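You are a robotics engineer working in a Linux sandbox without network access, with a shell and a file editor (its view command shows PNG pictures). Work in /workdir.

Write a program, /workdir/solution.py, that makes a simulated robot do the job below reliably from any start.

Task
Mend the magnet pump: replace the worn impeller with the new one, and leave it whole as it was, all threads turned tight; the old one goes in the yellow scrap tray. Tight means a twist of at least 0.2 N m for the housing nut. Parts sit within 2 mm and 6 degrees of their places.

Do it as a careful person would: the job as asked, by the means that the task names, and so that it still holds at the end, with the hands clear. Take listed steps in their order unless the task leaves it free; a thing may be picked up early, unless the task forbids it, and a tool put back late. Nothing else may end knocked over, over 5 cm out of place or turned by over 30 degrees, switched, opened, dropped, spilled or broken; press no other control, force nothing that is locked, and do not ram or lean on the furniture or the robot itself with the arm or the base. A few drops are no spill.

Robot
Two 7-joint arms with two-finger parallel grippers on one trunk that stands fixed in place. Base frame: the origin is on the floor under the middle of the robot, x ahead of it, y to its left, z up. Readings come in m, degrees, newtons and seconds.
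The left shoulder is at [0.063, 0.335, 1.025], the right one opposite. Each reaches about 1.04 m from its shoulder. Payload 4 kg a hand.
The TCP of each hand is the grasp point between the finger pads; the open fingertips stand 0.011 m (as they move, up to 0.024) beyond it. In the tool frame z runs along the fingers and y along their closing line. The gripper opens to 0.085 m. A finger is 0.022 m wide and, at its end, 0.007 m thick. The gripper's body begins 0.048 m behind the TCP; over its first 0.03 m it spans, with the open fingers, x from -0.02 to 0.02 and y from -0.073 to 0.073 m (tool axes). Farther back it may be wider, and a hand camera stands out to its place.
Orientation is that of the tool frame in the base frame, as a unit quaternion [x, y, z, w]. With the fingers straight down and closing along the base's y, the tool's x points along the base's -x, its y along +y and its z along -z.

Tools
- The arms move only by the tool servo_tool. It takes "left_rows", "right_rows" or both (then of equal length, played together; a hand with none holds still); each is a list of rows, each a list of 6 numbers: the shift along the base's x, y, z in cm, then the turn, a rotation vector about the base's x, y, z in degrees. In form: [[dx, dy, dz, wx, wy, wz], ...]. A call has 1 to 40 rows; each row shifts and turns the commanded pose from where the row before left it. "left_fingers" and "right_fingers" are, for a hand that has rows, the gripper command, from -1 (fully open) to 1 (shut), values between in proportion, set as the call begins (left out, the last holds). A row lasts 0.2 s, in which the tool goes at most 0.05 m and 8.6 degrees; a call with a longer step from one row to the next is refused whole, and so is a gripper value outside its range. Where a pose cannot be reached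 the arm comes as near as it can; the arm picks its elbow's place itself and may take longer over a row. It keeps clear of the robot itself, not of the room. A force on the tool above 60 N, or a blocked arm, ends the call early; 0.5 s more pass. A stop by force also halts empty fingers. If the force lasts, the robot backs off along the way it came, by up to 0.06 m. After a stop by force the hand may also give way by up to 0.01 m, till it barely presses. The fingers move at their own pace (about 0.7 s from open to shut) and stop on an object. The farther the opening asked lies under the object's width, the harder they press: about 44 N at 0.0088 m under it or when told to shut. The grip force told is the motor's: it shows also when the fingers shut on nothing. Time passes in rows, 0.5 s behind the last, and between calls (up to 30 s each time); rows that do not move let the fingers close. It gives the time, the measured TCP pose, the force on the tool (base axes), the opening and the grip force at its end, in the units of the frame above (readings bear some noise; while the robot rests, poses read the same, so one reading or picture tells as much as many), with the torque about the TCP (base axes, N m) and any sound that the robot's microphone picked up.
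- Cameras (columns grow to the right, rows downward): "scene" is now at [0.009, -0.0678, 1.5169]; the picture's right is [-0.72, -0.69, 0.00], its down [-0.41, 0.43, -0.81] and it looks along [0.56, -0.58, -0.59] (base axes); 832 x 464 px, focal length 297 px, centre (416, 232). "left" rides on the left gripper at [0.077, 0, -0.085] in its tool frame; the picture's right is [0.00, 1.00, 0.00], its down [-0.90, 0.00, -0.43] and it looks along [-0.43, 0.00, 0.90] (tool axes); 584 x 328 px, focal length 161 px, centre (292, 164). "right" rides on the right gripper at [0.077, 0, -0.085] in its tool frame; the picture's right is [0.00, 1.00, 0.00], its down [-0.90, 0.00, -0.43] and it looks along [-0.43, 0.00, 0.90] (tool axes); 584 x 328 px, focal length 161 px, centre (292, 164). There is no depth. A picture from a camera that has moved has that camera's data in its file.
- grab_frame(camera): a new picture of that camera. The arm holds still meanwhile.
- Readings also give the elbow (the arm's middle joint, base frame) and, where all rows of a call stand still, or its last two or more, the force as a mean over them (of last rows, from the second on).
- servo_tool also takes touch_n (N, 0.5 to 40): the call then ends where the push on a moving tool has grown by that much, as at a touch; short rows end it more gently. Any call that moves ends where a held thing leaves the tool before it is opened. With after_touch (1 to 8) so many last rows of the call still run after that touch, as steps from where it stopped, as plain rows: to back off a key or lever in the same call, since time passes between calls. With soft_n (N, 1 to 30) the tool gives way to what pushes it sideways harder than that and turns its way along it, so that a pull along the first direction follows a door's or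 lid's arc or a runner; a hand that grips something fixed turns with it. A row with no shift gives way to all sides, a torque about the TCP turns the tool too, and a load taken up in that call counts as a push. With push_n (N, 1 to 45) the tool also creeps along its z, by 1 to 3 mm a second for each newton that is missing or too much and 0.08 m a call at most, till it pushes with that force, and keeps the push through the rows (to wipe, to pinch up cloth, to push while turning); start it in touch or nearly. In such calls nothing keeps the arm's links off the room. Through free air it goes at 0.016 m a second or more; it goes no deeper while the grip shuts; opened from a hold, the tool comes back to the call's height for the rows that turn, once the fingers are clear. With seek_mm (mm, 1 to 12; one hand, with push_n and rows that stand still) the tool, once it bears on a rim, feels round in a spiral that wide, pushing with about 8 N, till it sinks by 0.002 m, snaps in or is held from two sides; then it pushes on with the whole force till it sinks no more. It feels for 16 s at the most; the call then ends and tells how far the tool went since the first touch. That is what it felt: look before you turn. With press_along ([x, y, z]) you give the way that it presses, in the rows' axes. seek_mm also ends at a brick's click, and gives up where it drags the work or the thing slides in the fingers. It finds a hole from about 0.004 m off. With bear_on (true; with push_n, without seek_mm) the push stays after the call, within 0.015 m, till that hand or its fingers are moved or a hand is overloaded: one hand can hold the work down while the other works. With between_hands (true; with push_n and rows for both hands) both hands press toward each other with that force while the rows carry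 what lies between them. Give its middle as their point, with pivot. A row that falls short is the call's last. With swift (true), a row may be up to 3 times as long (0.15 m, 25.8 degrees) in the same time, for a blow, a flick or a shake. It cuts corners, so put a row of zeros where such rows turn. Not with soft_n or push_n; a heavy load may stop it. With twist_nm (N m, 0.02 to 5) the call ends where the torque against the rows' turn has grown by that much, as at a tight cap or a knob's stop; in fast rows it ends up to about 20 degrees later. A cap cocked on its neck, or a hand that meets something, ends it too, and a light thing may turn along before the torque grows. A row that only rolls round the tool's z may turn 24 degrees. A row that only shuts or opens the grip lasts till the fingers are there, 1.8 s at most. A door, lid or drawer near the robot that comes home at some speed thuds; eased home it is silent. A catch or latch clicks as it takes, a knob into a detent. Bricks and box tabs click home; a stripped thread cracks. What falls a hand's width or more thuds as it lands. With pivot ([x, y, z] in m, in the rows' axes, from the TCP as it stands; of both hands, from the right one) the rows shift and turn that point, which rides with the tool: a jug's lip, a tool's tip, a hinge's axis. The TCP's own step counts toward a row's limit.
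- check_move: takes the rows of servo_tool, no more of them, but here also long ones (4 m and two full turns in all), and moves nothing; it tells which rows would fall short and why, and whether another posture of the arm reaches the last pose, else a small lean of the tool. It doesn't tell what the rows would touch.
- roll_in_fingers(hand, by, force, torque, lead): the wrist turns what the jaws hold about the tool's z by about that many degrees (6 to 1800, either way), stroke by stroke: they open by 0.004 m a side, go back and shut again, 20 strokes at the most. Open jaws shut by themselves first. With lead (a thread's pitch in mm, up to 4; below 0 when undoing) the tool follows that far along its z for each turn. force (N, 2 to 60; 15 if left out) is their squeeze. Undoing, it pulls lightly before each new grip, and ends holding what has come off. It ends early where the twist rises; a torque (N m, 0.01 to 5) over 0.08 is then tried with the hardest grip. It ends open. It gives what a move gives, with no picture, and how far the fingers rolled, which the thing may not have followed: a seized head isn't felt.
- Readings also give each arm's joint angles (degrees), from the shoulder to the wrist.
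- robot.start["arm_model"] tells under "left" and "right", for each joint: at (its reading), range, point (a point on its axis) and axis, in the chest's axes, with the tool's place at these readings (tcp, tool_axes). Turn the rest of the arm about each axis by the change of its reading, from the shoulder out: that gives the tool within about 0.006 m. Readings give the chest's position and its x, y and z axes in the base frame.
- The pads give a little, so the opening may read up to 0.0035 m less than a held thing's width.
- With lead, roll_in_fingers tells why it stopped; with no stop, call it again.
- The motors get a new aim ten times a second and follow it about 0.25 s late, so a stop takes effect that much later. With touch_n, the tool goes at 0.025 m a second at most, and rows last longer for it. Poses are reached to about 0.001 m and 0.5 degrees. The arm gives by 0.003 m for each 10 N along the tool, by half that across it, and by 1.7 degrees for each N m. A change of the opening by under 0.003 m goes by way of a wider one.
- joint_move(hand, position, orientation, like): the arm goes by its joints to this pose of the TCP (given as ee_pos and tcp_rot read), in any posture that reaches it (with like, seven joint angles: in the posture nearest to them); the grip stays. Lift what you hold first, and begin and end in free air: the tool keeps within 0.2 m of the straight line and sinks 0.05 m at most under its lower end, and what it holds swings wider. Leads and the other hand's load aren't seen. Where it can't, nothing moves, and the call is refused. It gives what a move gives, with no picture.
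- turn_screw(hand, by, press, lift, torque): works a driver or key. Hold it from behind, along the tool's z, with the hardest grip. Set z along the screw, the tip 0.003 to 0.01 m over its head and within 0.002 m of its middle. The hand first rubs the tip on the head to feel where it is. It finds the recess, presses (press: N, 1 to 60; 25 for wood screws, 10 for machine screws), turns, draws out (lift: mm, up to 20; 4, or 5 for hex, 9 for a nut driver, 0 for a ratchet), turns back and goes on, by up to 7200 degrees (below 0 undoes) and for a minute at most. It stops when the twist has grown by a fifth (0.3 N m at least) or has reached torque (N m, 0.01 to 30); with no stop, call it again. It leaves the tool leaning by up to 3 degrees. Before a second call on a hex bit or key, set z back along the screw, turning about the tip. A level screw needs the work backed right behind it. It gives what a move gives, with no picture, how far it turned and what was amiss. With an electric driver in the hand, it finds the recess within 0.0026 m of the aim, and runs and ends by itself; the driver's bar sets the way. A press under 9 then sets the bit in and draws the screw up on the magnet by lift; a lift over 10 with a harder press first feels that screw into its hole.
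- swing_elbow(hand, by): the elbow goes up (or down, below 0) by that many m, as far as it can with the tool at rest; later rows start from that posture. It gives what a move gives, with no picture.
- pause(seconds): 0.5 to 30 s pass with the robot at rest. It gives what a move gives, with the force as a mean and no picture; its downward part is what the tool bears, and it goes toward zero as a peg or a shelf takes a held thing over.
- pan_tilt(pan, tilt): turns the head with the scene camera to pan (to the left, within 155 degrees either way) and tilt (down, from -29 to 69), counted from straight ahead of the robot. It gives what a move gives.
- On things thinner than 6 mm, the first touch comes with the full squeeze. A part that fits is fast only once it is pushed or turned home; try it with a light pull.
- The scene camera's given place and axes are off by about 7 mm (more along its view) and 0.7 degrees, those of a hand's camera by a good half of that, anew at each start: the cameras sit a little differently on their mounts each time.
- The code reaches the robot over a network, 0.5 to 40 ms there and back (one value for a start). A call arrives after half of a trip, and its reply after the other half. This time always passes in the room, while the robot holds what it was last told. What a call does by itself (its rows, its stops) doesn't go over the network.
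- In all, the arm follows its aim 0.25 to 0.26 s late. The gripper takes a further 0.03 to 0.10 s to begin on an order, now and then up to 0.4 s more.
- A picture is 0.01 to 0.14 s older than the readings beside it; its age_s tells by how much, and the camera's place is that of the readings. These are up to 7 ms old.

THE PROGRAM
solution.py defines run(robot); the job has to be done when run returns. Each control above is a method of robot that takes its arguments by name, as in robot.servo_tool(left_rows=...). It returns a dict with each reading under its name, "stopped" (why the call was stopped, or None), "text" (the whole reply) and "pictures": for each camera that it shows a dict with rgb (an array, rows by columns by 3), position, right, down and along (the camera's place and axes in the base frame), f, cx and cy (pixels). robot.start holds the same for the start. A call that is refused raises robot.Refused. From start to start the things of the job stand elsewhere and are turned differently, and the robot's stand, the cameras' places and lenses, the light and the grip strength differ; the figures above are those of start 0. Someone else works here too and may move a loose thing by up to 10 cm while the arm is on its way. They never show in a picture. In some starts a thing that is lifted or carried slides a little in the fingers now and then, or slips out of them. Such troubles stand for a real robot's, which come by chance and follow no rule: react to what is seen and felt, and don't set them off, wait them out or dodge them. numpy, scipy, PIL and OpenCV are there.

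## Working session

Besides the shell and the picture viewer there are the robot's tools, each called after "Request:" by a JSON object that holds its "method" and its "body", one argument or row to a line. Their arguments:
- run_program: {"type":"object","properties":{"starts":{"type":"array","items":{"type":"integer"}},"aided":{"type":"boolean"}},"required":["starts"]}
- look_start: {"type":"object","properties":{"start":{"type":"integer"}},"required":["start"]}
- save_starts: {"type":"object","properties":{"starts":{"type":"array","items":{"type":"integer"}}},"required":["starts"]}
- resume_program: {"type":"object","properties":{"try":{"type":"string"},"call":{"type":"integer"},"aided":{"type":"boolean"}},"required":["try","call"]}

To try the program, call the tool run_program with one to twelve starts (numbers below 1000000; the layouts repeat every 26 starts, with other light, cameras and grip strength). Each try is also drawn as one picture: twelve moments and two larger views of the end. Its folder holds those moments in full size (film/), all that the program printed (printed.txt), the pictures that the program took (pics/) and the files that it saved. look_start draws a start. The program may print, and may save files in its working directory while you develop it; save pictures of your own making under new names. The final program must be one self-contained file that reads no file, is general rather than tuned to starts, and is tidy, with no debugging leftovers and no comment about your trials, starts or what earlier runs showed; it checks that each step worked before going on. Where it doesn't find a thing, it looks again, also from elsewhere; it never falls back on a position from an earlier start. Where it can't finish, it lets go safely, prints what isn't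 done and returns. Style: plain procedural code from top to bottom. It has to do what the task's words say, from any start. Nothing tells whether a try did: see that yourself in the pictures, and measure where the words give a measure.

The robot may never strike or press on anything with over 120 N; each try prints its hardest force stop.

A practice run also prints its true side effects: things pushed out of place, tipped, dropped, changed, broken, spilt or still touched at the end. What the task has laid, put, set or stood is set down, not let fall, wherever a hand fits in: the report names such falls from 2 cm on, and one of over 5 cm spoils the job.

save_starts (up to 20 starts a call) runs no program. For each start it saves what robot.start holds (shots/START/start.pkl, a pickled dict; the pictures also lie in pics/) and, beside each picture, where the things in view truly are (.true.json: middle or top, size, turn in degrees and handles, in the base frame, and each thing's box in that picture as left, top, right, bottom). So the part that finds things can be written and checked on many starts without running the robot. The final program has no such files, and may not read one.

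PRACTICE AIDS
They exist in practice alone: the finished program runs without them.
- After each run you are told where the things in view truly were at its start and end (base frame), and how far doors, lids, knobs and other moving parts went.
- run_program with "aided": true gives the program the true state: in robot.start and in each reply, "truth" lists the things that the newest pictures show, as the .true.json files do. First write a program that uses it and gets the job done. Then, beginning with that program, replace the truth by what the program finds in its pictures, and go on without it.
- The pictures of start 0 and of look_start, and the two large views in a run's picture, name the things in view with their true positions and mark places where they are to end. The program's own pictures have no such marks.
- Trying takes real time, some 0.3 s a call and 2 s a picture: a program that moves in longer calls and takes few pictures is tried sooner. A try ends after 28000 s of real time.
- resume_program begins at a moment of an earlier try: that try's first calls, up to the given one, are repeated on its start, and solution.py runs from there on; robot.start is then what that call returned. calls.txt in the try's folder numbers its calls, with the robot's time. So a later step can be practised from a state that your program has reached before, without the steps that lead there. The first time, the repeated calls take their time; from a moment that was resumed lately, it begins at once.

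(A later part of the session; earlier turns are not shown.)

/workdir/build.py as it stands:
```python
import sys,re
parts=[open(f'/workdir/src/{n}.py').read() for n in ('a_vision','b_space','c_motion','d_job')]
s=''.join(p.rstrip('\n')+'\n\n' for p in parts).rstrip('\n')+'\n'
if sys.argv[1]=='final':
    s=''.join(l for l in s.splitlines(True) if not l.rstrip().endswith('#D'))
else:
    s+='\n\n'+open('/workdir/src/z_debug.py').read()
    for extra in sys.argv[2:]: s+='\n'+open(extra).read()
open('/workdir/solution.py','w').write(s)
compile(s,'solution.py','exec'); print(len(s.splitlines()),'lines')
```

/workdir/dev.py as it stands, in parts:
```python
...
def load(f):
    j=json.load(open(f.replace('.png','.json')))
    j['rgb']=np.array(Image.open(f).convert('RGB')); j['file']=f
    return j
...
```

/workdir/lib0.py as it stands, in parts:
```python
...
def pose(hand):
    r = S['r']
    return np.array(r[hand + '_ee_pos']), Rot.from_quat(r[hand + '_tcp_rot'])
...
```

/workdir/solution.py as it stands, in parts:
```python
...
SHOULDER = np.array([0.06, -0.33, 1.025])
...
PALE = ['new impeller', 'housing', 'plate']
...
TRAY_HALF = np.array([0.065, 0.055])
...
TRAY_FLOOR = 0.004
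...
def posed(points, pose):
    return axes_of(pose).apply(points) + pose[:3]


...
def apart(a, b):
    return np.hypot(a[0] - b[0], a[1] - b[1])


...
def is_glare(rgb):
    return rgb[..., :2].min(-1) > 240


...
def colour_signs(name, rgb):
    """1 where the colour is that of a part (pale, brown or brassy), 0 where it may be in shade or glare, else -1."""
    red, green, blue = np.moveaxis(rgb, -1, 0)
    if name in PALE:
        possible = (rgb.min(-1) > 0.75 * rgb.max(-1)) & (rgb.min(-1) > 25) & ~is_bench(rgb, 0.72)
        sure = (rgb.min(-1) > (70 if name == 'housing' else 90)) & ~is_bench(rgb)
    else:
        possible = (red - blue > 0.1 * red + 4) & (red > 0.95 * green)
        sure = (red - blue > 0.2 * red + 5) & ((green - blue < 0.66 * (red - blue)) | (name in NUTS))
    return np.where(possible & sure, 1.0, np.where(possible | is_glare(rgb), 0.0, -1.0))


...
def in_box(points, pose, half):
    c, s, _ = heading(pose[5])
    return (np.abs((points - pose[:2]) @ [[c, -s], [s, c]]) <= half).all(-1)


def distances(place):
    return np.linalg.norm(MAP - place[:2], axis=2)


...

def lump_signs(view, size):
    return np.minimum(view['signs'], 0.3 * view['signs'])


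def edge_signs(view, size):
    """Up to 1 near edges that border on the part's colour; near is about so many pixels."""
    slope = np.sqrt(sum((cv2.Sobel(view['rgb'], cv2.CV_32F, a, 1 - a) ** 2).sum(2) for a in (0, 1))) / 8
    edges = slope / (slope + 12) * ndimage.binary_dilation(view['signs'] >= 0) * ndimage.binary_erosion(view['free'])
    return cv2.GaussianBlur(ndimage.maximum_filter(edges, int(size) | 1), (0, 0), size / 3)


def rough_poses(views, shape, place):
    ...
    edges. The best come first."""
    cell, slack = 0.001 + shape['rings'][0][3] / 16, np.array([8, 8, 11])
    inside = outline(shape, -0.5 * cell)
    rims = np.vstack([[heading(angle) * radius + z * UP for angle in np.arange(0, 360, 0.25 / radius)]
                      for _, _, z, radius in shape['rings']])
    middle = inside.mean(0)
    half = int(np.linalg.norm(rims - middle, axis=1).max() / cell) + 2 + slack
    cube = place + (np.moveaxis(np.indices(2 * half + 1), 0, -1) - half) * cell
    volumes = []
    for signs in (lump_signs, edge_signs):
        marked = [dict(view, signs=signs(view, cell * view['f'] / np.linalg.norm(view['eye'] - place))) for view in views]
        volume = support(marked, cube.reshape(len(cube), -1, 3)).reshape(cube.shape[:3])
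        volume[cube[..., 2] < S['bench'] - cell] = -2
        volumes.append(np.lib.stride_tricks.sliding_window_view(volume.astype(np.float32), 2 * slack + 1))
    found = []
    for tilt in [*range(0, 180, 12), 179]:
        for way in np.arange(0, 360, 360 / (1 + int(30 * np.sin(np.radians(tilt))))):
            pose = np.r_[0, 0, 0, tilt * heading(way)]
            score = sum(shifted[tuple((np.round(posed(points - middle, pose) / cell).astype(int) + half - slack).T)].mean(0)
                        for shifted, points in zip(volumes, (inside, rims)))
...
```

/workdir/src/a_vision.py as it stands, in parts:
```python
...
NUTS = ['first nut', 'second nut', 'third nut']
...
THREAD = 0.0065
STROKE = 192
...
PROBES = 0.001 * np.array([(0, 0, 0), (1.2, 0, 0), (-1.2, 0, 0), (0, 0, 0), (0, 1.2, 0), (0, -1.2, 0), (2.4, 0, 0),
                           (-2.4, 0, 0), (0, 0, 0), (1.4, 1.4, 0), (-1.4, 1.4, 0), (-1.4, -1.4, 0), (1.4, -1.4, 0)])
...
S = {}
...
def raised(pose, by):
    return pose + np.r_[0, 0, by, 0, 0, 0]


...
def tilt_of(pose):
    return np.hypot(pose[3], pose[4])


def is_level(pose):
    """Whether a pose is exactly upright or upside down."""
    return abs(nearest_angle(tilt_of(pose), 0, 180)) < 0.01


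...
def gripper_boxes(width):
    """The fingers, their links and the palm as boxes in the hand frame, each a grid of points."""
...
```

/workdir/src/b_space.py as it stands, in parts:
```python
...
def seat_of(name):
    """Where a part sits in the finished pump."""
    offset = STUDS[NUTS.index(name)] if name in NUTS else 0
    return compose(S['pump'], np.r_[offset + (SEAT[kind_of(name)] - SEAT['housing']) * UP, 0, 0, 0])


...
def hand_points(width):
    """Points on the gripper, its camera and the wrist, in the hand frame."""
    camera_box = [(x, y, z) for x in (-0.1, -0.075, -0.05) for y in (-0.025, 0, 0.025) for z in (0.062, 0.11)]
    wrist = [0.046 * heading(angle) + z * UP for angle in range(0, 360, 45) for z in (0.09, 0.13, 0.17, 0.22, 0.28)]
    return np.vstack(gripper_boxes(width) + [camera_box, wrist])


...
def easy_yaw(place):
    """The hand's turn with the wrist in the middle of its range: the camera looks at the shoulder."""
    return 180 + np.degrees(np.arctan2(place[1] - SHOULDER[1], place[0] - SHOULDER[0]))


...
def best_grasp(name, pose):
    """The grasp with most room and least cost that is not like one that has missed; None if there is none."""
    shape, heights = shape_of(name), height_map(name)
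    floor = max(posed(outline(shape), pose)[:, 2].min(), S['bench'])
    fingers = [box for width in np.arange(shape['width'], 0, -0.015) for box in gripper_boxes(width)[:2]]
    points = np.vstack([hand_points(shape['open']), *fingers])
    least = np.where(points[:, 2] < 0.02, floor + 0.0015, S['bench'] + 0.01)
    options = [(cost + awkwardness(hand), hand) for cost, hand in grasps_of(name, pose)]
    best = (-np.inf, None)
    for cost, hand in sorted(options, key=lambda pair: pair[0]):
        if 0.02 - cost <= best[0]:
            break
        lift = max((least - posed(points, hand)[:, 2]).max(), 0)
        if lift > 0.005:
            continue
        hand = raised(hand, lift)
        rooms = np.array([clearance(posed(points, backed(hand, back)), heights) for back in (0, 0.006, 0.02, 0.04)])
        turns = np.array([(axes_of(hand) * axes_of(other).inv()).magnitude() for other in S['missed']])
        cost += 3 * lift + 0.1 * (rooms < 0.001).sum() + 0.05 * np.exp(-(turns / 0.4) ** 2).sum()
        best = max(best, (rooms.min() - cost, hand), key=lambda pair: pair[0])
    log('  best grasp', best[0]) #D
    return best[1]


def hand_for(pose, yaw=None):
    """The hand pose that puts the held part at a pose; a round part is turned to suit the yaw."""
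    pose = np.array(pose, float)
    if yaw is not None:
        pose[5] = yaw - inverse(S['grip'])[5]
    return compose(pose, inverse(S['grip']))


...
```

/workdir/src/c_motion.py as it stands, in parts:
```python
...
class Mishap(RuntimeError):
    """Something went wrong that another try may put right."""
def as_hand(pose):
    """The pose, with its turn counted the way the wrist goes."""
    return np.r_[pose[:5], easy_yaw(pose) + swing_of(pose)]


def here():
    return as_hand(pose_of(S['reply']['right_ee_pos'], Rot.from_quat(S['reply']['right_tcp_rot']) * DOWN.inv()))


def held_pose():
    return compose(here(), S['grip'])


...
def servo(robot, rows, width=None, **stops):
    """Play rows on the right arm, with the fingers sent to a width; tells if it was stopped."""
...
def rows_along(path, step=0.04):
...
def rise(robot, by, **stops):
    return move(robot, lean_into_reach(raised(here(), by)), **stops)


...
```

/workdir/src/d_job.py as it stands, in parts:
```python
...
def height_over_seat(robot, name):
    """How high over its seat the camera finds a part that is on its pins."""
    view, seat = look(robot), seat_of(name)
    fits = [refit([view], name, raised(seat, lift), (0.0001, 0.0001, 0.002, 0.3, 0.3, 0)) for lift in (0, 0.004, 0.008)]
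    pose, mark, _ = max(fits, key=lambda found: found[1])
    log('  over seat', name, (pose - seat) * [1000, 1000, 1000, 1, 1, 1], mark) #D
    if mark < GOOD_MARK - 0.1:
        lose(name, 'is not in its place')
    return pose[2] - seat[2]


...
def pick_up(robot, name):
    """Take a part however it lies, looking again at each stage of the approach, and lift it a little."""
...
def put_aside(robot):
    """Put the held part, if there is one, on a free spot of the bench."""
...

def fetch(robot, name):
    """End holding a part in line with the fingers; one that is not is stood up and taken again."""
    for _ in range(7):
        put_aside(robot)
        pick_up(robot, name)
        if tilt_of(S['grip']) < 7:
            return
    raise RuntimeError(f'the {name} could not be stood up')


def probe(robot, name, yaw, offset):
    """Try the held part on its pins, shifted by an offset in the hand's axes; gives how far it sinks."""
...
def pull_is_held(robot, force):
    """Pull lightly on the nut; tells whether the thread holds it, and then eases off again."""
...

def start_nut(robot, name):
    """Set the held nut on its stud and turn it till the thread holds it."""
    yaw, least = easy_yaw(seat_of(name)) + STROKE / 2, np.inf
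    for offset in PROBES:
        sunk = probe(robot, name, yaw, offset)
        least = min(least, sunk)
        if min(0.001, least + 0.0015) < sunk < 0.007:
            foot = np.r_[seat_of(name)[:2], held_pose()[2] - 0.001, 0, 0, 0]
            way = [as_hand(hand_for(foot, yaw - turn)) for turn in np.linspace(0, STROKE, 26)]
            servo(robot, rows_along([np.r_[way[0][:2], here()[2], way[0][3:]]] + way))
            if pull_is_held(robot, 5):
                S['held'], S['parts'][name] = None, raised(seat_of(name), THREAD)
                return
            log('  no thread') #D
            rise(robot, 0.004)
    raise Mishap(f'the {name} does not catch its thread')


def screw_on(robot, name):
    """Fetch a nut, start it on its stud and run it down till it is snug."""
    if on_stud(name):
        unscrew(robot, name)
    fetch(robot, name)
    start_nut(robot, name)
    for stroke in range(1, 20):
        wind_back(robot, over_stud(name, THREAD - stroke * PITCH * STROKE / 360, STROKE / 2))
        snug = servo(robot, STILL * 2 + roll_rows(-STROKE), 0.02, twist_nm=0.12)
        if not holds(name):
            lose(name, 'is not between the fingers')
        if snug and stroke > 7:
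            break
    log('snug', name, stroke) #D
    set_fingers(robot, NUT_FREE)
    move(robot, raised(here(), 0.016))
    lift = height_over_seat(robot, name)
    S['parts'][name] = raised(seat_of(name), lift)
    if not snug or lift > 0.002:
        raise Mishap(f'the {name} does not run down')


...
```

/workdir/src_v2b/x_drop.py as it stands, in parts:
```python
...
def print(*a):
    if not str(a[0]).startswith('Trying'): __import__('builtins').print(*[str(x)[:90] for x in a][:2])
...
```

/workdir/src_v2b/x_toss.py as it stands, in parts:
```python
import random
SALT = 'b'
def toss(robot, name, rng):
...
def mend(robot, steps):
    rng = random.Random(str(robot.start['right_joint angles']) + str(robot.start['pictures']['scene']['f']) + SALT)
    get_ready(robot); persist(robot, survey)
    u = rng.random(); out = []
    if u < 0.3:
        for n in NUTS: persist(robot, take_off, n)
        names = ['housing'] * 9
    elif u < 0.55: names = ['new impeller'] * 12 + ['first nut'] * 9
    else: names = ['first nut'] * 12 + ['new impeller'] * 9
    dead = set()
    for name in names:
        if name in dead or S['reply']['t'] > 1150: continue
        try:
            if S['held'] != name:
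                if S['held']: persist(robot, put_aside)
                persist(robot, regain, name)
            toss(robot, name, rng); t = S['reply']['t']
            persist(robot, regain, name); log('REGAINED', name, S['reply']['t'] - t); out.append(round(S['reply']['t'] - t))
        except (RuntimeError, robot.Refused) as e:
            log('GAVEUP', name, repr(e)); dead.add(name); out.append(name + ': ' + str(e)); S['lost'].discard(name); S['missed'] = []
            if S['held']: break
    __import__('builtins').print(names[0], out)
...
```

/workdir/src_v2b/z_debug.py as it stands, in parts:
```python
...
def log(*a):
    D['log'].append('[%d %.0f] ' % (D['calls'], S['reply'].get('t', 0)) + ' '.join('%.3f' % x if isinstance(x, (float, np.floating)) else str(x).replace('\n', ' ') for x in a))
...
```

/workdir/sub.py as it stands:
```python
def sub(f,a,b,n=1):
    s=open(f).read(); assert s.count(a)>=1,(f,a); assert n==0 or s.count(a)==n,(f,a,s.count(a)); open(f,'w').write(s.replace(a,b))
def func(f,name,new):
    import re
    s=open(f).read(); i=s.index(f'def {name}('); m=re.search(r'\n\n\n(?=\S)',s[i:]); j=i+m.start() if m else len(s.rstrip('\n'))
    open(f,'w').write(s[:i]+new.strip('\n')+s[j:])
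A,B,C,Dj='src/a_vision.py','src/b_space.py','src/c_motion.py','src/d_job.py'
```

```bash
cd /workdir && cp -r src src_v2c && python3 - <<'E'
from sub import *
sub(B,"""    fingers = [box for width in np.arange(shape['width'], 0, -0.015) for box in gripper_boxes(width)[:2]]
    points = np.vstack([hand_points(shape['open']), *fingers])
""","""    fingers = np.vstack(gripper_boxes(shape['width'])[:2])
    points = np.vstack([hand_points(shape['open']), *(fingers * [1, share, 1] for share in (1, 0.6, 0.2))])
""")
sub(Dj,"pose, mark, _ = max(fits, key=lambda found: found[1])\n    log('  over seat'","pose, mark, _ = max(fits, key=lambda found: found[1] - 20 * abs(found[0][2] - seat[2]))\n    log('  over seat'")
sub(Dj,"if not snug or lift > 0.002:","if not snug or lift > 0.0025:")
func(Dj,'fetch','''
def fetch(robot, name):
    """End holding a part in line with the fingers; one that is not is stood up and taken again."""
    for attempt in range(7):
        put_aside(robot)
        stood = is_level(S['parts'][name])
        pick_up(robot, name)
        if stood and tilt_of(S['grip']) < (3 + attempt if name in NUTS else 7):
            return
    raise RuntimeError(f'the {name} could not be stood up')
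''')
func(Dj,'start_nut','''
def start_nut(robot, name):
    """Set the held nut on its stud and turn it till the thread holds it."""
    yaw, least, misses = easy_yaw(seat_of(name)) + STROKE / 2, np.inf, 0
    for offset in PROBES:
        sunk = probe(robot, name, yaw, offset)
        least = min(least, sunk)
        if min(0.001, least + 0.0015) < sunk < 0.007:
            foot = np.r_[seat_of(name)[:2], held_pose()[2] - 0.001, 0, 0, 0]
            way = [as_hand(hand_for(foot, yaw - turn)) for turn in np.linspace(0, STROKE, 26)]
            servo(robot, rows_along([np.r_[way[0][:2], here()[2], way[0][3:]]] + way))
            if pull_is_held(robot, 5):
                S['held'], S['parts'][name] = None, raised(seat_of(name), THREAD)
                return
            log('  no thread') #D
            rise(robot, 0.004)
            misses += 1
            if misses == 3:
                break
    raise Mishap(f'the {name} does not catch its thread')
''')
E
python3 t14.py 2>&1 | cut -c1-200
```

```text
019_start0 new impeller [  0.9138  -0.1407   0.7691 180.       0.     145.4239]
   score -0.0574 [   0.9085   -0.1422    0.7711    7.7646  -28.9778 -165.    ] swing 3 tilt 30 axis [ 0.5  -0.   -0.87] lay lean 0 part tilt 150 17 0.3s
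   score -0.0677 [  0.9078  -0.1373   0.7673 -25.     -43.3013 150.    ] swing -43 tilt 50 axis [ 0.77  0.   -0.64] lay lean 0 part tilt 130 17 0.9s
019_start2 new impeller [  0.7383  -0.049    0.7446  23.9738 -72.2188  -5.8987]
   score -0.0468 [  0.7171  -0.056    0.7661   0.       0.     288.3641] swing 86 tilt 0 axis [-0.   -0.97  0.24] lay lean 0 part tilt 76 17 2.7s
   score -0.0470 [  0.7171  -0.056    0.7661   0.       0.     108.3641] swing -94 tilt 0 axis [-0.    0.97  0.24] lay lean 0 part tilt 76 17 2.9s
019_start7 first nut [ 0.6746 -0.1697  0.731  -8.7591 72.5518  6.0158]
   score -0.0547 [  0.6892  -0.168    0.7555   0.       0.     276.884 ] swing 82 tilt 0 axis [0.   0.96 0.29] lay lean 0 part tilt 73 17 3.4s
   score -0.0557 [   0.6969   -0.1632    0.7554  -14.4218    1.9356 -177.8921] swing -13 tilt 15 axis [-0.94 -0.    0.34] lay lean 0 part tilt 70 17 3.5s
019_start9 first nut [  0.7542  -0.1453   0.8014 -77.8997 -31.8374   1.2957]
   score -0.0668 [  0.7435  -0.1349   0.8215  12.1002 -15.9243 217.2297] swing 21 tilt 20 axis [-0.28 -0.96  0.01] lay lean 0 part tilt 90 17 2.0s
   score -0.0832 [ 0.7463 -0.1326  0.8223  7.9047 -6.125  52.2297] swing -144 tilt 10 axis [0.51 0.86 0.01] lay lean 0 part tilt 89 17 2.0s
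019_start5 first nut [  0.7302  -0.0436   0.7541 180.       0.     120.2183]
   score -0.0532 [   0.7294   -0.0451    0.7686    4.3301   -2.5    -120.    ] swing 37 tilt 5 axis [ 0.09  0.   -1.  ] lay lean 62 part tilt 123 17 0.4s
   score -0.0554 [  0.724   -0.0374   0.7647 -21.2132 -21.2132 -45.    ] swing 111 tilt 30 axis [-0.5  -0.   -0.87] lay lean 62 part tilt 88 17 0.7s
019_start11 second nut [  0.6545  -0.1612   0.7541 180.       0.      21.9117]
   score -0.0527 [  0.6545  -0.1595   0.7686  -5.      -0.     -90.    ] swing 74 tilt 5 axis [-0.09  0.   -1.  ] lay lean 62 part tilt 113 17 1.7s
   score -0.0573 [ 0.6545 -0.1612  0.769   0.      0.     90.    ] swing -106 tilt 0 axis [-0.  0. -1.] lay lean 62 part tilt 118 17 3.7s
019_start13 third nut [  0.6726  -0.3298   0.7543 180.       0.     162.8051]
   score -0.1678 [   0.6773   -0.3298    0.7676   -0.       15.     -180.    ] swing -0 tilt 15 axis [-0.26  0.   -0.97] lay lean 62 part tilt 103 17 5.0s
   score -0.1714 [  0.6759  -0.3331   0.7676  10.6066  10.6066 135.    ] swing -45 tilt 15 axis [-0.26  0.   -0.97] lay lean 62 part tilt 103 17 4.9s
019_start14 third nut [  0.6784  -0.27     0.7536 180.       0.     -29.5226]
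   score -0.0709 [  0.6784  -0.27     0.7685  -0.       0.     135.    ] swing -51 tilt 0 axis [-0.  0. -1.] lay lean 62 part tilt 118 17 9.1s
   score -0.0735 [ 0.6784 -0.27    0.7685  0.      0.     90.    ] swing -96 tilt 0 axis [-0. -0. -1.] lay lean 62 part tilt 118 17 9.1s
019_start15 worn impeller [  0.7416  -0.1732   0.8027 -75.1709  -6.829   -5.4126]
   score -0.0125 [  0.7363  -0.1345   0.82   -14.8119 -14.5272 -90.5716] swing 73 tilt 21 axis [-0.87 -0.    0.5 ] lay lean 60 part tilt 0 17 0.3s
   score -0.0373 [  0.7361  -0.1309   0.8202 -35.0207 -13.4728 -93.2483] swing 70 tilt 38 axis [-0.64  0.    0.77] lay lean 40 part tilt 0 17 0.4s
019_start4 housing [  0.7566  -0.2122   0.7699  34.8163  31.6921 -27.7965]
   score 0.0067 [  0.778   -0.2385   0.8083  13.8388  -5.241  146.5736] swing -41 tilt 15 axis [-0.67 -0.    0.74] lay lean 42 part tilt 0 17 0.1s
   score 0.0027 [   0.7771   -0.2419    0.8062   42.3568  -13.4486 -178.8925] swing -6 tilt 44 axis [-0.67  0.    0.74] lay lean 42 part tilt 0 17 0.4s
019_start4 first nut [  0.7187  -0.0429   0.7307  49.046  -52.2256  20.2959]
   score -0.0535 [   0.7034   -0.0572    0.7536   -2.2966    2.4455 -136.7983] swing 20 tilt 3 axis [ 0.97 -0.    0.26] lay lean 0 part tilt 75 17 3.1s
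   score -0.0541 [  0.7073  -0.0539   0.7556   0.       0.     283.2017] swing 80 tilt 0 axis [ 0.47 -0.82  0.31] lay lean 0 part tilt 72 17 3.1s
019_start4 first nut [ 0.7603 -0.1596  0.7973  0.      0.      0.0347]
   score 0.0026 [   0.759    -0.1599    0.8395    0.9455   -3.8866 -166.3271] swing 0 tilt 4 axis [-0.07 -0.    1.  ] lay lean 4 part tilt 0 17 2.8s
   score -0.0001 [  0.7592  -0.1589   0.8395  -2.0797  -3.4169 148.6729] swing -45 tilt 4 axis [-0.07  0.    1.  ] lay lean 4 part tilt 0 17 3.2s
019_start0 housing [ 0.6883 -0.4064  0.746   7.6567 18.1156 -9.3593]
   score 0.0126 [  0.7036  -0.4132   0.7963   6.1938   9.2255 170.2792] swing -2 tilt 11 axis [-0.16 -0.    0.99] lay lean 9 part tilt 0 17 0.1s
   score 0.0041 [   0.7038   -0.4141    0.7961   12.9273   10.6618 -145.6835] swing 42 tilt 17 axis [-0.16 -0.    0.99] lay lean 9 part tilt 0 17 0.2s
019_start16 housing [ 0.7217 -0.2904  0.773  28.6391  4.4763 16.0679]
   score 0.0181 [   0.7257   -0.3158    0.8194   28.6391    4.4763 -163.9321] swing 15 tilt 29 axis [ 0. -0.  1.] lay lean 0 part tilt 0 17 0.1s
   score 0.0112 [  0.7257  -0.3158   0.8194  28.6391   4.4763 151.0679] swing -30 tilt 29 axis [0. 0. 1.] lay lean 0 part tilt 0 17 0.1s
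```

```bash
cd /workdir && python3 build.py final && awk 'length>120{print FILENAME":"FNR": "length}' solution.py; python3 - <<'E'
import ast,re
s=open('/workdir/solution.py').read(); t=ast.parse(s)
names=[n.name for n in t.body if isinstance(n,ast.FunctionDef)]
for n in t.body:
    if isinstance(n,ast.Assign):
        for x in ast.walk(n.targets[0]):
            if isinstance(x,ast.Name): names.append(x.id)
for n in names:
    if len(re.findall(r'\b'+n+r'\b',s))<2: print('unused',n)
for f in t.body:
    if isinstance(f,ast.FunctionDef):
        st={x.id for x in ast.walk(f) if isinstance(x,ast.Name) and isinstance(x.ctx,ast.Store)}|{a.arg for a in f.args.args}
        ld={x.id for x in ast.walk(f) if isinstance(x,ast.Name) and isinstance(x.ctx,ast.Load)}
        if st-ld-{'_'}: print(f.name,st-ld)
E
awk 'length>120' solution.py; python3 -m pyflakes solution.py 2>&1 | head
```

```text
1513 lines
solution.py:418: 122
solution.py:442: 124
solution.py:487: 121
solution.py:535: 127
solution.py:564: 122
solution.py:572: 124
solution.py:830: 121
solution.py:1115: 124
lump_signs {'size'}
    return np.maximum((green - blue > 0.2 * green + 5) & (red > 0.97 * green) & (green > 0.69 * red), 0.4 * is_glare(rgb))
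    others = PALE + ['body'] * (name == 'housing') if name in PALE else NUTS + ['worn impeller'] + ['tray'] * (name in NUTS)
        inner, box, outer = (in_box(points, np.r_[0, 0, 0, 0, 0, turn], TRAY_HALF + grow) for grow in (-0.016, 0, 0.014))
    score = lump - np.maximum(around, -0.3) - (0.4 * distances(near) + 2 * np.maximum(distances(SHOULDER) - 0.8, 0))[..., None]
        marked = [dict(view, signs=signs(view, cell * view['f'] / np.linalg.norm(view['eye'] - place))) for view in views]
            score = sum(shifted[tuple((np.round(posed(points - middle, pose) / cell).astype(int) + half - slack).T)].mean(0)
    return [hand + np.r_[place[:3] - [*load.mean(0)[:2], load[:, 2].min()], 0, 0, 0] for hand, load in zip(hands, loads)]
    levels = [S['bench'] + TRAY_FLOOR * in_box(pose[:2], S['tray'], TRAY_HALF)] + [seat[2]] * int(apart(pose, seat) < 0.003)
python3.13: No module named pyflakes
```

```bash
cd /workdir && python3 - <<'E'
from sub import *
sub(A,"""    return np.maximum((green - blue > 0.2 * green + 5) & (red > 0.97 * green) & (green > 0.69 * red), 0.4 * is_glare(rgb))
""","""    yellow = (green - blue > 0.2 * green + 5) & (red > 0.97 * green) & (green > 0.69 * red)
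    return np.maximum(yellow, 0.4 * is_glare(rgb))
""")
sub(A,"""    others = PALE + ['body'] * (name == 'housing') if name in PALE else NUTS + ['worn impeller'] + ['tray'] * (name in NUTS)
""","""    if name in PALE:
        others = PALE + ['body'] * (name == 'housing')
    else:
        others = NUTS + ['worn impeller'] + ['tray'] * (name in NUTS)
""")
sub(A,"""        inner, box, outer = (in_box(points, np.r_[0, 0, 0, 0, 0, turn], TRAY_HALF + grow) for grow in (-0.016, 0, 0.014))
""","""        pose = np.r_[0, 0, 0, 0, 0, turn]
        inner, box, outer = (in_box(points, pose, TRAY_HALF + grow) for grow in (-0.016, 0, 0.014))
""")
sub(A,"""    score = lump - np.maximum(around, -0.3) - (0.4 * distances(near) + 2 * np.maximum(distances(SHOULDER) - 0.8, 0))[..., None]
""","""    remoteness = 0.4 * distances(near) + 2 * np.maximum(distances(SHOULDER) - 0.8, 0)
    score = lump - np.maximum(around, -0.3) - remoteness[..., None]
""")
sub(A,"""def lump_signs(view, size):
    return np.minimum(view['signs'], 0.3 * view['signs'])


""","")
sub(A,"""    volumes = []
    for signs in (lump_signs, edge_signs):
        marked = [dict(view, signs=signs(view, cell * view['f'] / np.linalg.norm(view['eye'] - place))) for view in views]
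""","""    lumps = [dict(view, signs=np.minimum(view['signs'], 0.3 * view['signs'])) for view in views]
    edges = [dict(view, signs=edge_signs(view, cell * view['f'] / np.linalg.norm(view['eye'] - place)))
             for view in views]
    volumes = []
    for marked in (lumps, edges):
""")
sub(A,"""            score = sum(shifted[tuple((np.round(posed(points - middle, pose) / cell).astype(int) + half - slack).T)].mean(0)
                        for shifted, points in zip(volumes, (inside, rims)))
""","""            cells = [np.round(posed(points - middle, pose) / cell).astype(int) for points in (inside, rims)]
            score = sum(shifted[tuple((at + half - slack).T)].mean(0) for shifted, at in zip(volumes, cells))
""")
sub(B,"""    return [hand + np.r_[place[:3] - [*load.mean(0)[:2], load[:, 2].min()], 0, 0, 0] for hand, load in zip(hands, loads)]
""","""    feet = [np.append(load.mean(0)[:2], load[:, 2].min()) for load in loads]
    return [hand + np.r_[place[:3] - foot, 0, 0, 0] for hand, foot in zip(hands, feet)]
""")
sub(Dj,"""    levels = [S['bench'] + TRAY_FLOOR * in_box(pose[:2], S['tray'], TRAY_HALF)] + [seat[2]] * int(apart(pose, seat) < 0.003)
""","""    levels = [S['bench'] + TRAY_FLOOR * in_box(pose[:2], S['tray'], TRAY_HALF)]
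    levels += [seat[2]] * int(apart(pose, seat) < 0.003)
""")
E
python3 build.py final; awk 'length>120' solution.py; time python3 t13.py 2>&1 | tail -30 | cut -c1-200
```

```text
1519 lines
017_start10 273 housing 0 (array([ 0.2,  0.3, -0.7]), 0) 0.78 5.2
017_start12 285 housing 53 (array([ 0.1, -0.4,  1.1]), 53) 0.79 7.8
017_start12 291 housing 53 (array([ 0.2, -0.2,  0.7]), 53) 0.79 7.8
017_start12 315 housing 53 (array([10.5,  6.2, -2.8]), 54) 0.73 7.6
017_start10 359 housing 23 (array([ 0.5,  0.7, -0.6]), 23) 0.77 7.7
017_start10 383 housing 23 (array([ 0.5,  0.5, -0.3]), 23) 0.78 7.5
017_start10 365 housing 23 (array([ 0.4,  0.7, -0.4]), 23) 0.76 7.8
017_start12 949 third nut 73 (array([0.3, 0.3, 0.3]), 70) 0.77 3.2
017_start12 799 housing 0 (array([-0.3, -0.1,  0.6]), 0) 0.91 7.5
017_start1 466 second nut 0 (array([0.6, 0.4, 0.4]), 1) 0.85 2.1
017_start18 29 new impeller 0 (array([ 0.2, -0.2, -0.2]), 1) 0.8 3.5
020_start17 314 new impeller 75 (array([ 0. , -0.1,  0.6]), 77) 0.69 3.7
020_start17 141 first nut 90 (array([-0.4, -0.7, -0.5]), 92) 0.59 3.2
020_start2 358 first nut 90 (array([0.2, 0.3, 0.6]), 80) 0.59 1.9
020_start8 200 first nut 74 (array([ 0.7,  0. , -0.9]), 76) 0.75 2.2
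real	1m20.120s
user	1m25.041s
sys	0m0.810s
```

```bash
cd /workdir && python3 - <<'E'
from sub import *
f='src/x_toss.py'
sub(f,"SALT = 'b'","SALT = 'c'")
sub(f,"            toss(robot, name, rng); t = S['reply']['t']\n","            with suppress(Mishap): toss(robot, name, rng)\n            t = S['reply']['t']\n")
E
python3 build.py dev src/x_toss.py
```

```text
1628 lines
```

Request:
{"method": "run_program", "body": {
  "starts": [1,4,6,10,12,16,18,19,20,21,23,24],
  "aided": true
}}

```text
start 1: the program ran to its end; ended at 1166 s after 713 calls; force stops 0; side effects: mp nut0 was dropped, not set down; picture: runs/029_start1/film.png
truly, at the start (base frame, m): new impeller middle [0.63, -0.401, 0.747], turned -27.0 degrees; pump housing middle [0.702, -0.16, 0.813], turned -90.0 degrees; housing nut middle [0.76, -0.16, 0.805], turned -90.0 degrees; housing nut middle [0.693, -0.113, 0.805], turned -90.0 degrees; housing nut middle [0.693, -0.207, 0.805], turned -90.0 degrees; yellow scrap tray top [0.75, -0.35, 0.729], turned -90.0 degrees; crown ring middle [0.575, 0.2, 0.734], turned -90.0 degrees; line feeder middle [0.59, 0.307, 0.759], turned -90.0 degrees; scrap tray middle [0.75, -0.35, 0.74], turned -90.0 degrees; tailing jaw middle [0.67, 0.205, 0.739], turned -90.0 degrees; drive shaft middle [0.59, 0.38, 0.799], turned -90.0 degrees
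truly, at the end (base frame, m): new impeller middle [0.63, -0.401, 0.747], turned -27.0 degrees; pump housing middle [0.702, -0.16, 0.813], turned -90.0 degrees; housing nut middle [0.652, -0.018, 0.739], turned -62.0 degrees; housing nut middle [0.693, -0.113, 0.805], turned -90.0 degrees; housing nut middle [0.693, -0.207, 0.805], turned -90.0 degrees; yellow scrap tray top [0.75, -0.35, 0.729], turned -90.0 degrees; tailing jaw middle [0.67, 0.205, 0.739], turned -90.0 degrees; crown ring middle [0.575, 0.2, 0.734], turned -90.0 degrees; winch drum middle [0.805, 0.195, 0.765], turned -90.0 degrees; drive shaft middle [0.59, 0.38, 0.799], turned -90.0 degrees; line feeder middle [0.59, 0.307, 0.759], turned -90.0 degrees; scrap tray middle [0.75, -0.35, 0.74], turned -90.0 degrees; gear pin middle [0.59, 0.43, 0.742], turned -90.0 degrees; winch parts block middle [0.59, 0.39, 0.748], turned -90.0 degrees
first nut [62, 205, 50, 121, 173, 123, 74]

start 4: the program ran to its end; ended at 501 s after 279 calls; force stops 0; side effects: none; picture: runs/029_start4/film.png
truly, at the start (base frame, m): new impeller middle [0.661, -0.02, 0.747], turned -14.0 degrees; pump housing middle [0.702, -0.16, 0.813], turned -90.0 degrees; housing nut middle [0.76, -0.16, 0.805], turned -90.0 degrees; housing nut middle [0.693, -0.113, 0.805], turned -90.0 degrees; housing nut middle [0.693, -0.207, 0.805], turned -90.0 degrees; yellow scrap tray top [0.68, -0.305, 0.729], turned -7.0 degrees; crown ring middle [0.575, 0.2, 0.734], turned -90.0 degrees; line feeder middle [0.59, 0.307, 0.759], turned -90.0 degrees; tailing jaw middle [0.67, 0.205, 0.739], turned -90.0 degrees; drive shaft middle [0.59, 0.38, 0.799], turned -90.0 degrees; winch parts block middle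 [0.59, 0.39, 0.748], turned -90.0 degrees; scrap tray middle [0.68, -0.305, 0.74], turned -7.0 degrees
truly, at the end (base frame, m): new impeller middle [0.661, -0.02, 0.747], turned -14.0 degrees; pump housing middle [0.702, -0.16, 0.813], turned -90.0 degrees; housing nut middle [0.715, -0.504, 0.737], turned 165.0 degrees; housing nut middle [0.693, -0.113, 0.805], turned -90.0 degrees; housing nut middle [0.693, -0.207, 0.805], turned -90.0 degrees; yellow scrap tray top [0.672, -0.314, 0.729], turned -12.0 degrees; scrap tray middle [0.672, -0.314, 0.74], turned -12.0 degrees; drive shaft middle [0.59, 0.38, 0.799], turned -90.0 degrees; line feeder middle [0.59, 0.307, 0.759], turned -90.0 degrees; gear pin middle [0.59, 0.43, 0.742], turned -90.0 degrees; leaflet middle [0.929, -0.148, 0.858], turned -99.0 degrees; winch parts block middle [0.59, 0.39, 0.748], turned -90.0 degrees
first nut [116, 'first nut: row 4 steps farther than a row can; nothing moved']

start 6: the program ran to its end; ended at 1186 s after 681 calls; force stops 0; side effects: mp nut0 on the floor; picture: runs/029_start6/film.png
truly, at the start (base frame, m): new impeller middle [0.597, -0.377, 0.747], turned -143.0 degrees; pump housing middle [0.702, -0.16, 0.813], turned -90.0 degrees; housing nut middle [0.76, -0.16, 0.805], turned -90.0 degrees; housing nut middle [0.693, -0.113, 0.805], turned -90.0 degrees; housing nut middle [0.693, -0.207, 0.805], turned -90.0 degrees; yellow scrap tray top [0.747, -0.302, 0.729], turned -6.0 degrees; crown ring middle [0.575, 0.2, 0.734], turned -90.0 degrees; scrap tray middle [0.747, -0.302, 0.74], turned -6.0 degrees
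truly, at the end (base frame, m): new impeller middle [0.719, -0.461, 0.747], turned 104.0 degrees; pump housing middle [0.702, -0.16, 0.813], turned -90.0 degrees; housing nut middle [1.107, -0.339, 0.012], turned 145.0 degrees; housing nut middle [0.693, -0.113, 0.805], turned -90.0 degrees; housing nut middle [0.693, -0.207, 0.805], turned -90.0 degrees; yellow scrap tray top [0.766, -0.3, 0.729], turned -7.0 degrees; scrap tray middle [0.766, -0.3, 0.74], turned -7.0 degrees; drive shaft middle [0.59, 0.38, 0.799], turned -90.0 degrees; line feeder middle [0.59, 0.307, 0.759], turned -90.0 degrees; winch parts block middle [0.59, 0.39, 0.748], turned -90.0 degrees
first nut [170, 121, 132, 126, 'first nut: the first nut was not found', 173]

start 10: the program ran to its end; ended at 1181 s after 676 calls; force stops 0; side effects: mp impeller on the floor; picture: runs/029_start10/film.png
truly, at the start (base frame, m): new impeller middle [0.681, -0.056, 0.747], turned -50.0 degrees; pump housing middle [0.702, -0.16, 0.813], turned -90.0 degrees; housing nut middle [0.76, -0.16, 0.805], turned -90.0 degrees; housing nut middle [0.693, -0.113, 0.805], turned -90.0 degrees; housing nut middle [0.693, -0.207, 0.805], turned -90.0 degrees; yellow scrap tray top [0.741, -0.306, 0.729], turned -14.0 degrees; crown ring middle [0.575, 0.2, 0.734], turned -90.0 degrees; line feeder middle [0.59, 0.307, 0.759], turned -90.0 degrees; tailing jaw middle [0.67, 0.205, 0.739], turned -90.0 degrees; drive shaft middle [0.59, 0.38, 0.799], turned -90.0 degrees
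truly, at the end (base frame, m): new impeller middle [0.747, -0.908, 0.022], turned 47.0 degrees; pump housing middle [0.702, -0.16, 0.813], turned -90.0 degrees; housing nut middle [0.624, -0.027, 0.739], turned 134.0 degrees; housing nut middle [0.693, -0.113, 0.805], turned -90.0 degrees; housing nut middle [0.693, -0.207, 0.805], turned -90.0 degrees; yellow scrap tray top [0.75, -0.308, 0.729], turned -16.0 degrees; crown ring middle [0.575, 0.2, 0.734], turned -90.0 degrees; tailing jaw middle [0.67, 0.205, 0.739], turned -90.0 degrees; winch drum middle [0.805, 0.195, 0.765], turned -90.0 degrees; drive shaft middle [0.59, 0.38, 0.799], turned -90.0 degrees; line feeder middle [0.59, 0.307, 0.759], turned -90.0 degrees; scrap tray middle [0.75, -0.308, 0.74], turned -16.0 degrees; leaflet middle [0.99, -0.178, 0.858], turned -99.0 degrees; gear pin middle [0.59, 0.43, 0.742], turned -90.0 degrees; winch parts block middle [0.59, 0.39, 0.748], turned -90.0 degrees
new impeller [79, 120, 71, 46, 'new impeller: the new impeller was not found', 38, 170]

start 12: the program ran to its end; ended at 1296 s after 614 calls; force stops 0; side effects: mp impeller on the floor; picture: runs/029_start12/film.png
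truly, at the start (base frame, m): new impeller middle [0.613, -0.527, 0.747], turned -110.0 degrees; pump housing middle [0.702, -0.26, 0.813], turned -90.0 degrees; housing nut middle [0.76, -0.26, 0.805], turned -90.0 degrees; housing nut middle [0.693, -0.213, 0.805], turned -90.0 degrees; housing nut middle [0.693, -0.307, 0.805], turned -90.0 degrees; yellow scrap tray top [0.75, -0.45, 0.729], turned -90.0 degrees; crown ring middle [0.575, 0.1, 0.734], turned -90.0 degrees; line feeder middle [0.59, 0.207, 0.759], turned -90.0 degrees; tailing jaw middle [0.67, 0.105, 0.739], turned -90.0 degrees; drive shaft middle [0.59, 0.28, 0.799], turned -90.0 degrees
truly, at the end (base frame, m): new impeller middle [0.574, 0.21, 0.023], turned -173.0 degrees; pump housing middle [0.702, -0.26, 0.813], turned -90.0 degrees; housing nut middle [0.76, -0.26, 0.805], turned -90.0 degrees; housing nut middle [0.693, -0.213, 0.805], turned -90.0 degrees; housing nut middle [0.693, -0.307, 0.805], turned -90.0 degrees; drive shaft middle [0.59, 0.28, 0.799], turned -91.0 degrees; line feeder middle [0.59, 0.207, 0.759], turned -90.0 degrees; tailing jaw middle [0.67, 0.105, 0.739], turned -90.0 degrees; winch drum middle [0.805, 0.095, 0.765], turned -90.0 degrees; winch parts block middle [0.59, 0.29, 0.748], turned -90.0 degrees; crown ring middle [0.575, 0.1, 0.734], turned -90.0 degrees; roller cage middle [0.705, 0.475, 0.736], turned -90.0 degrees; thrust ring middle [0.805, 0.475, 0.729], turned -90.0 degrees; leaflet middle [1.044, 0.29, 0.858], turned -90.0 degrees; roller cage middle [0.705, 0.56, 0.736], turned -90.0 degrees
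new impeller ['new impeller: the new impeller is not where it was']

start 16: the program ran to its end; ended at 1188 s after 743 calls; force stops 0; side effects: mp scrap was pushed out of place; mp impeller was dropped, not set down; picture: runs/029_start16/film.png
truly, at the start (base frame, m): new impeller middle [0.568, -0.232, 0.747], turned -78.0 degrees; pump housing middle [0.702, -0.21, 0.813], turned -90.0 degrees; housing nut middle [0.76, -0.21, 0.805], turned -90.0 degrees; housing nut middle [0.693, -0.163, 0.805], turned -90.0 degrees; housing nut middle [0.693, -0.257, 0.805], turned -90.0 degrees; yellow scrap tray top [0.63, -0.447, 0.729], turned -24.0 degrees; scrap tray middle [0.63, -0.447, 0.74], turned -24.0 degrees
truly, at the end (base frame, m): new impeller middle [0.596, -0.103, 0.747], turned -6.0 degrees; pump housing middle [0.702, -0.21, 0.813], turned -90.0 degrees; housing nut middle [0.76, -0.21, 0.805], turned -90.0 degrees; housing nut middle [0.693, -0.163, 0.805], turned -90.0 degrees; housing nut middle [0.693, -0.257, 0.805], turned -90.0 degrees; yellow scrap tray top [0.61, -0.509, 0.729], turned 2.0 degrees; crown ring middle [0.575, 0.15, 0.734], turned -90.0 degrees; tailing jaw middle [0.67, 0.155, 0.739], turned -90.0 degrees; drive shaft middle [0.59, 0.33, 0.799], turned -90.0 degrees; winch drum middle [0.805, 0.145, 0.765], turned -90.0 degrees; leaflet middle [0.96, -0.195, 0.858], turned -81.0 degrees; line feeder middle [0.59, 0.257, 0.759], turned -90.0 degrees; gear pin middle [0.59, 0.38, 0.742], turned -90.0 degrees; winch parts block middle [0.59, 0.34, 0.748], turned -90.0 degrees
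new impeller [124, 70, 43, 130, 218, 118, 52, 46, 121, 132]

start 18: the program ran to its end; ended at 1314 s after 787 calls; force stops 0; side effects: none; picture: runs/029_start18/film.png
truly, at the start (base frame, m): new impeller middle [0.587, -0.235, 0.747], turned 27.0 degrees; pump housing middle [0.702, -0.16, 0.813], turned -90.0 degrees; housing nut middle [0.76, -0.16, 0.805], turned -90.0 degrees; housing nut middle [0.693, -0.113, 0.805], turned -90.0 degrees; housing nut middle [0.693, -0.207, 0.805], turned -90.0 degrees; yellow scrap tray top [0.646, -0.382, 0.729], turned -112.0 degrees; scrap tray middle [0.646, -0.382, 0.74], turned -112.0 degrees; crown ring middle [0.575, 0.2, 0.734], turned -90.0 degrees; line feeder middle [0.59, 0.307, 0.759], turned -90.0 degrees; drive shaft middle [0.59, 0.38, 0.799], turned -90.0 degrees; tailing jaw middle [0.67, 0.205, 0.739], turned -90.0 degrees
truly, at the end (base frame, m): new impeller middle [0.631, 0.03, 0.747], turned -133.0 degrees; pump housing middle [0.702, -0.16, 0.813], turned -90.0 degrees; housing nut middle [0.665, -0.383, 0.743], turned -54.0 degrees; housing nut middle [0.693, -0.113, 0.805], turned -90.0 degrees; housing nut middle [0.693, -0.207, 0.805], turned -90.0 degrees; yellow scrap tray top [0.646, -0.384, 0.729], turned -112.0 degrees; tailing jaw middle [0.67, 0.205, 0.739], turned -90.0 degrees; crown ring middle [0.575, 0.2, 0.734], turned -90.0 degrees; winch drum middle [0.805, 0.195, 0.765], turned -90.0 degrees; line feeder middle [0.601, 0.309, 0.759], turned -68.0 degrees; drive shaft middle [0.593, 0.381, 0.799], turned -88.0 degrees; gear pin middle [0.592, 0.431, 0.742], turned -88.0 degrees; winch parts block middle [0.593, 0.391, 0.748], turned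 -88.0 degrees; leaflet middle [0.983, -0.165, 0.858], turned -106.0 degrees
first nut [67, 166, 170, 202, 'first nut: the arm did not get where it was sent', 171]

start 19: the program ran to its end; ended at 1047 s after 537 calls; force stops 0; side effects: none; picture: runs/029_start19/film.png
truly, at the start (base frame, m): new impeller middle [0.568, -0.286, 0.747], turned -93.0 degrees; pump housing middle [0.702, -0.26, 0.813], turned -90.0 degrees; housing nut middle [0.76, -0.26, 0.805], turned -90.0 degrees; housing nut middle [0.693, -0.213, 0.805], turned -90.0 degrees; housing nut middle [0.693, -0.307, 0.805], turned -90.0 degrees; yellow scrap tray top [0.622, -0.51, 0.729], turned -87.0 degrees; crown ring middle [0.575, 0.1, 0.734], turned -90.0 degrees; tailing jaw middle [0.67, 0.105, 0.739], turned -90.0 degrees; line feeder middle [0.59, 0.207, 0.759], turned -90.0 degrees; drive shaft middle [0.59, 0.28, 0.799], turned -90.0 degrees; scrap tray middle [0.622, -0.51, 0.74], turned -87.0 degrees; winch drum middle [0.805, 0.095, 0.765], turned -90.0 degrees; winch parts block middle [0.59, 0.29, 0.748], turned -90.0 degrees
truly, at the end (base frame, m): new impeller middle [0.566, -0.288, 0.747], turned -94.0 degrees; pump housing middle [0.896, -0.188, 0.75], turned -7.0 degrees; housing nut middle [0.759, -0.401, 0.739], turned -23.0 degrees; housing nut middle [0.647, -0.126, 0.739], turned -35.0 degrees; housing nut middle [0.62, -0.382, 0.739], turned -47.0 degrees; worn impeller middle [0.71, -0.26, 0.779], turned -90.0 degrees; yellow scrap tray top [0.622, -0.51, 0.729], turned -87.0 degrees; leaflet middle [1.067, -0.258, 0.858], turned -93.0 degrees; winch drum middle [0.805, 0.095, 0.765], turned -90.0 degrees; drive shaft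 middle [0.59, 0.28, 0.799], turned -90.0 degrees; gear pin middle [0.59, 0.33, 0.742], turned -90.0 degrees; tailing jaw middle [0.67, 0.105, 0.739], turned -90.0 degrees; winch parts block middle [0.59, 0.29, 0.748], turned -90.0 degrees; line feeder middle [0.59, 0.207, 0.759], turned -90.0 degrees
housing [45, 67, 67, 'housing: the housing lies where the hand cannot take it']

start 20: the program ran to its end; ended at 844 s after 381 calls; force stops 0; side effects: mp housing on the floor; picture: runs/029_start20/film.png
truly, at the start (base frame, m): new impeller middle [0.776, -0.13, 0.747], turned 40.0 degrees; pump housing middle [0.702, -0.26, 0.813], turned -90.0 degrees; housing nut middle [0.76, -0.26, 0.805], turned -90.0 degrees; housing nut middle [0.693, -0.213, 0.805], turned -90.0 degrees; housing nut middle [0.693, -0.307, 0.805], turned -90.0 degrees; yellow scrap tray top [0.75, -0.45, 0.729], turned -90.0 degrees; crown ring middle [0.575, 0.1, 0.734], turned -90.0 degrees; line feeder middle [0.59, 0.207, 0.759], turned -90.0 degrees; drive shaft middle [0.59, 0.28, 0.799], turned -90.0 degrees
truly, at the end (base frame, m): new impeller middle [0.776, -0.13, 0.747], turned 40.0 degrees; pump housing middle [0.244, -0.736, 0.028], turned -61.0 degrees; housing nut middle [0.688, -0.109, 0.739], turned -14.0 degrees; housing nut middle [0.615, -0.135, 0.739], turned -29.0 degrees; worn impeller middle [0.71, -0.26, 0.779], turned -90.0 degrees; yellow scrap tray top [0.75, -0.45, 0.729], turned -90.0 degrees; winch drum middle [0.805, 0.095, 0.765], turned -90.0 degrees; tailing jaw middle [0.67, 0.105, 0.739], turned -90.0 degrees; leaflet middle [0.954, -0.204, 0.858], turned -91.0 degrees; line feeder middle [0.59, 0.207, 0.759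], turned -90.0 degrees; crown ring middle [0.575, 0.1, 0.734], turned -90.0 degrees; leaflet middle [1.044, 0.29, 0.858], turned -90.0 degrees; drive shaft middle [0.59, 0.28, 0.799], turned -90.0 degrees; winch parts block middle [0.59, 0.29, 0.748], turned -90.0 degrees
housing ['housing: the housing was not found']

start 21: the program ran to its end; ended at 1358 s after 649 calls; force stops 0; side effects: none; picture: runs/029_start21/film.png
truly, at the start (base frame, m): new impeller middle [0.701, -0.003, 0.747], turned 178.0 degrees; pump housing middle [0.702, -0.16, 0.813], turned -90.0 degrees; housing nut middle [0.76, -0.16, 0.805], turned -90.0 degrees; housing nut middle [0.693, -0.113, 0.805], turned -90.0 degrees; housing nut middle [0.693, -0.207, 0.805], turned -90.0 degrees; yellow scrap tray top [0.654, -0.317, 0.729], turned 173.0 degrees; crown ring middle [0.575, 0.2, 0.734], turned -90.0 degrees; scrap tray middle [0.654, -0.317, 0.74], turned 173.0 degrees; line feeder middle [0.59, 0.307, 0.759], turned -90.0 degrees; tailing jaw middle [0.67, 0.205, 0.739], turned -90.0 degrees
truly, at the end (base frame, m): new impeller middle [0.785, -0.18, 0.751], turned -136.0 degrees; pump housing middle [0.702, -0.16, 0.813], turned -90.0 degrees; housing nut middle [0.644, -0.359, 0.741], turned -8.0 degrees; housing nut middle [0.693, -0.113, 0.805], turned -90.0 degrees; housing nut middle [0.693, -0.207, 0.805], turned -90.0 degrees; yellow scrap tray top [0.653, -0.323, 0.729], turned 173.0 degrees; drive shaft middle [0.592, 0.38, 0.799], turned -89.0 degrees; line feeder middle [0.592, 0.309, 0.759], turned -92.0 degrees; winch parts block middle [0.592, 0.39, 0.748], turned -89.0 degrees; crown ring middle [0.575, 0.2, 0.734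], turned -90.0 degrees; tailing jaw middle [0.67, 0.205, 0.739], turned -90.0 degrees; winch drum middle [0.805, 0.195, 0.765], turned -90.0 degrees; roller cage middle [0.705, 0.575, 0.736], turned -90.0 degrees; thrust ring middle [0.805, 0.575, 0.729], turned -90.0 degrees; roller cage middle [0.705, 0.66, 0.736], turned -90.0 degrees
new impeller [68, 64, 'new impeller: the new impeller could not be reached', 'first nut: the arm did not get where it was sent']

start 23: the program ran to its end; ended at 1340 s after 728 calls; force stops 0; side effects: none; picture: runs/029_start23/film.png
truly, at the start (base frame, m): new impeller middle [0.826, -0.206, 0.747], turned 136.0 degrees; pump housing middle [0.702, -0.21, 0.813], turned -90.0 degrees; housing nut middle [0.76, -0.21, 0.805], turned -90.0 degrees; housing nut middle [0.693, -0.163, 0.805], turned -90.0 degrees; housing nut middle [0.693, -0.257, 0.805], turned -90.0 degrees; yellow scrap tray top [0.592, -0.446, 0.729], turned 83.0 degrees; crown ring middle [0.575, 0.15, 0.734], turned -90.0 degrees; line feeder middle [0.59, 0.257, 0.759], turned -90.0 degrees; scrap tray middle [0.592, -0.446, 0.74], turned 83.0 degrees; drive shaft middle [0.59, 0.33, 0.799], turned -90.0 degrees; tailing jaw middle [0.67, 0.155, 0.739], turned -90.0 degrees
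truly, at the end (base frame, m): new impeller middle [0.826, -0.207, 0.747], turned 136.0 degrees; pump housing middle [0.701, -0.377, 0.758], turned 23.0 degrees; housing nut middle [0.769, -0.354, 0.739], turned -10.0 degrees; housing nut middle [0.649, -0.074, 0.739], turned -34.0 degrees; housing nut middle [0.578, -0.304, 0.736], turned -62.0 degrees; worn impeller middle [0.71, -0.21, 0.779], turned -90.0 degrees; yellow scrap tray top [0.589, -0.451, 0.729], turned 83.0 degrees; scrap tray middle [0.589, -0.451, 0.74], turned 83.0 degrees; drive shaft middle [0.59, 0.33, 0.799], turned -90.0 degrees; leaflet middle [1.011, -0.302, 0.858], turned -90.0 degrees; gear pin middle [0.59, 0.38, 0.742], turned -90.0 degrees; line feeder middle [0.59, 0.257, 0.759], turned -90.0 degrees; winch parts block middle [0.59, 0.34, 0.748], turned -90.0 degrees
housing [46, 48, 69, 46, 76, 65, 66, 'housing: the housing lies where the hand cannot take it']

start 24: the program ran to its end; ended at 1172 s after 657 calls; force stops 0; side effects: none; picture: runs/029_start24/film.png
truly, at the start (base frame, m): new impeller middle [0.569, -0.146, 0.747], turned -167.0 degrees; pump housing middle [0.702, -0.16, 0.813], turned -90.0 degrees; housing nut middle [0.76, -0.16, 0.805], turned -90.0 degrees; housing nut middle [0.693, -0.113, 0.805], turned -90.0 degrees; housing nut middle [0.693, -0.207, 0.805], turned -90.0 degrees; yellow scrap tray top [0.75, -0.35, 0.729], turned -90.0 degrees; crown ring middle [0.575, 0.2, 0.734], turned -90.0 degrees; tailing jaw middle [0.67, 0.205, 0.739], turned -90.0 degrees; line feeder middle [0.59, 0.307, 0.759], turned -90.0 degrees; scrap tray middle [0.75, -0.35, 0.74], turned -90.0 degrees; drive shaft middle [0.59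, 0.38, 0.799], turned -90.0 degrees
truly, at the end (base frame, m): new impeller middle [0.569, -0.146, 0.747], turned -167.0 degrees; pump housing middle [0.699, -0.595, 0.753], turned -113.0 degrees; housing nut middle [0.69, 0.017, 0.737], turned -8.0 degrees; housing nut middle [0.58, -0.018, 0.737], turned -117.0 degrees; housing nut middle [0.628, -0.287, 0.739], turned -49.0 degrees; worn impeller middle [0.709, -0.16, 0.779], turned -90.0 degrees; yellow scrap tray top [0.75, -0.351, 0.729], turned -90.0 degrees; scrap tray middle [0.75, -0.351, 0.74], turned -90.0 degrees; drive shaft middle [0.59, 0.38, 0.799], turned -90.0 degrees; line feeder middle [0.59, 0.307, 0.759], turned -90.0 degrees; winch parts block middle [0.59, 0.39, 0.748], turned -90.0 degrees
housing [72, 72, 73, 69, 73, 66, 72]
```

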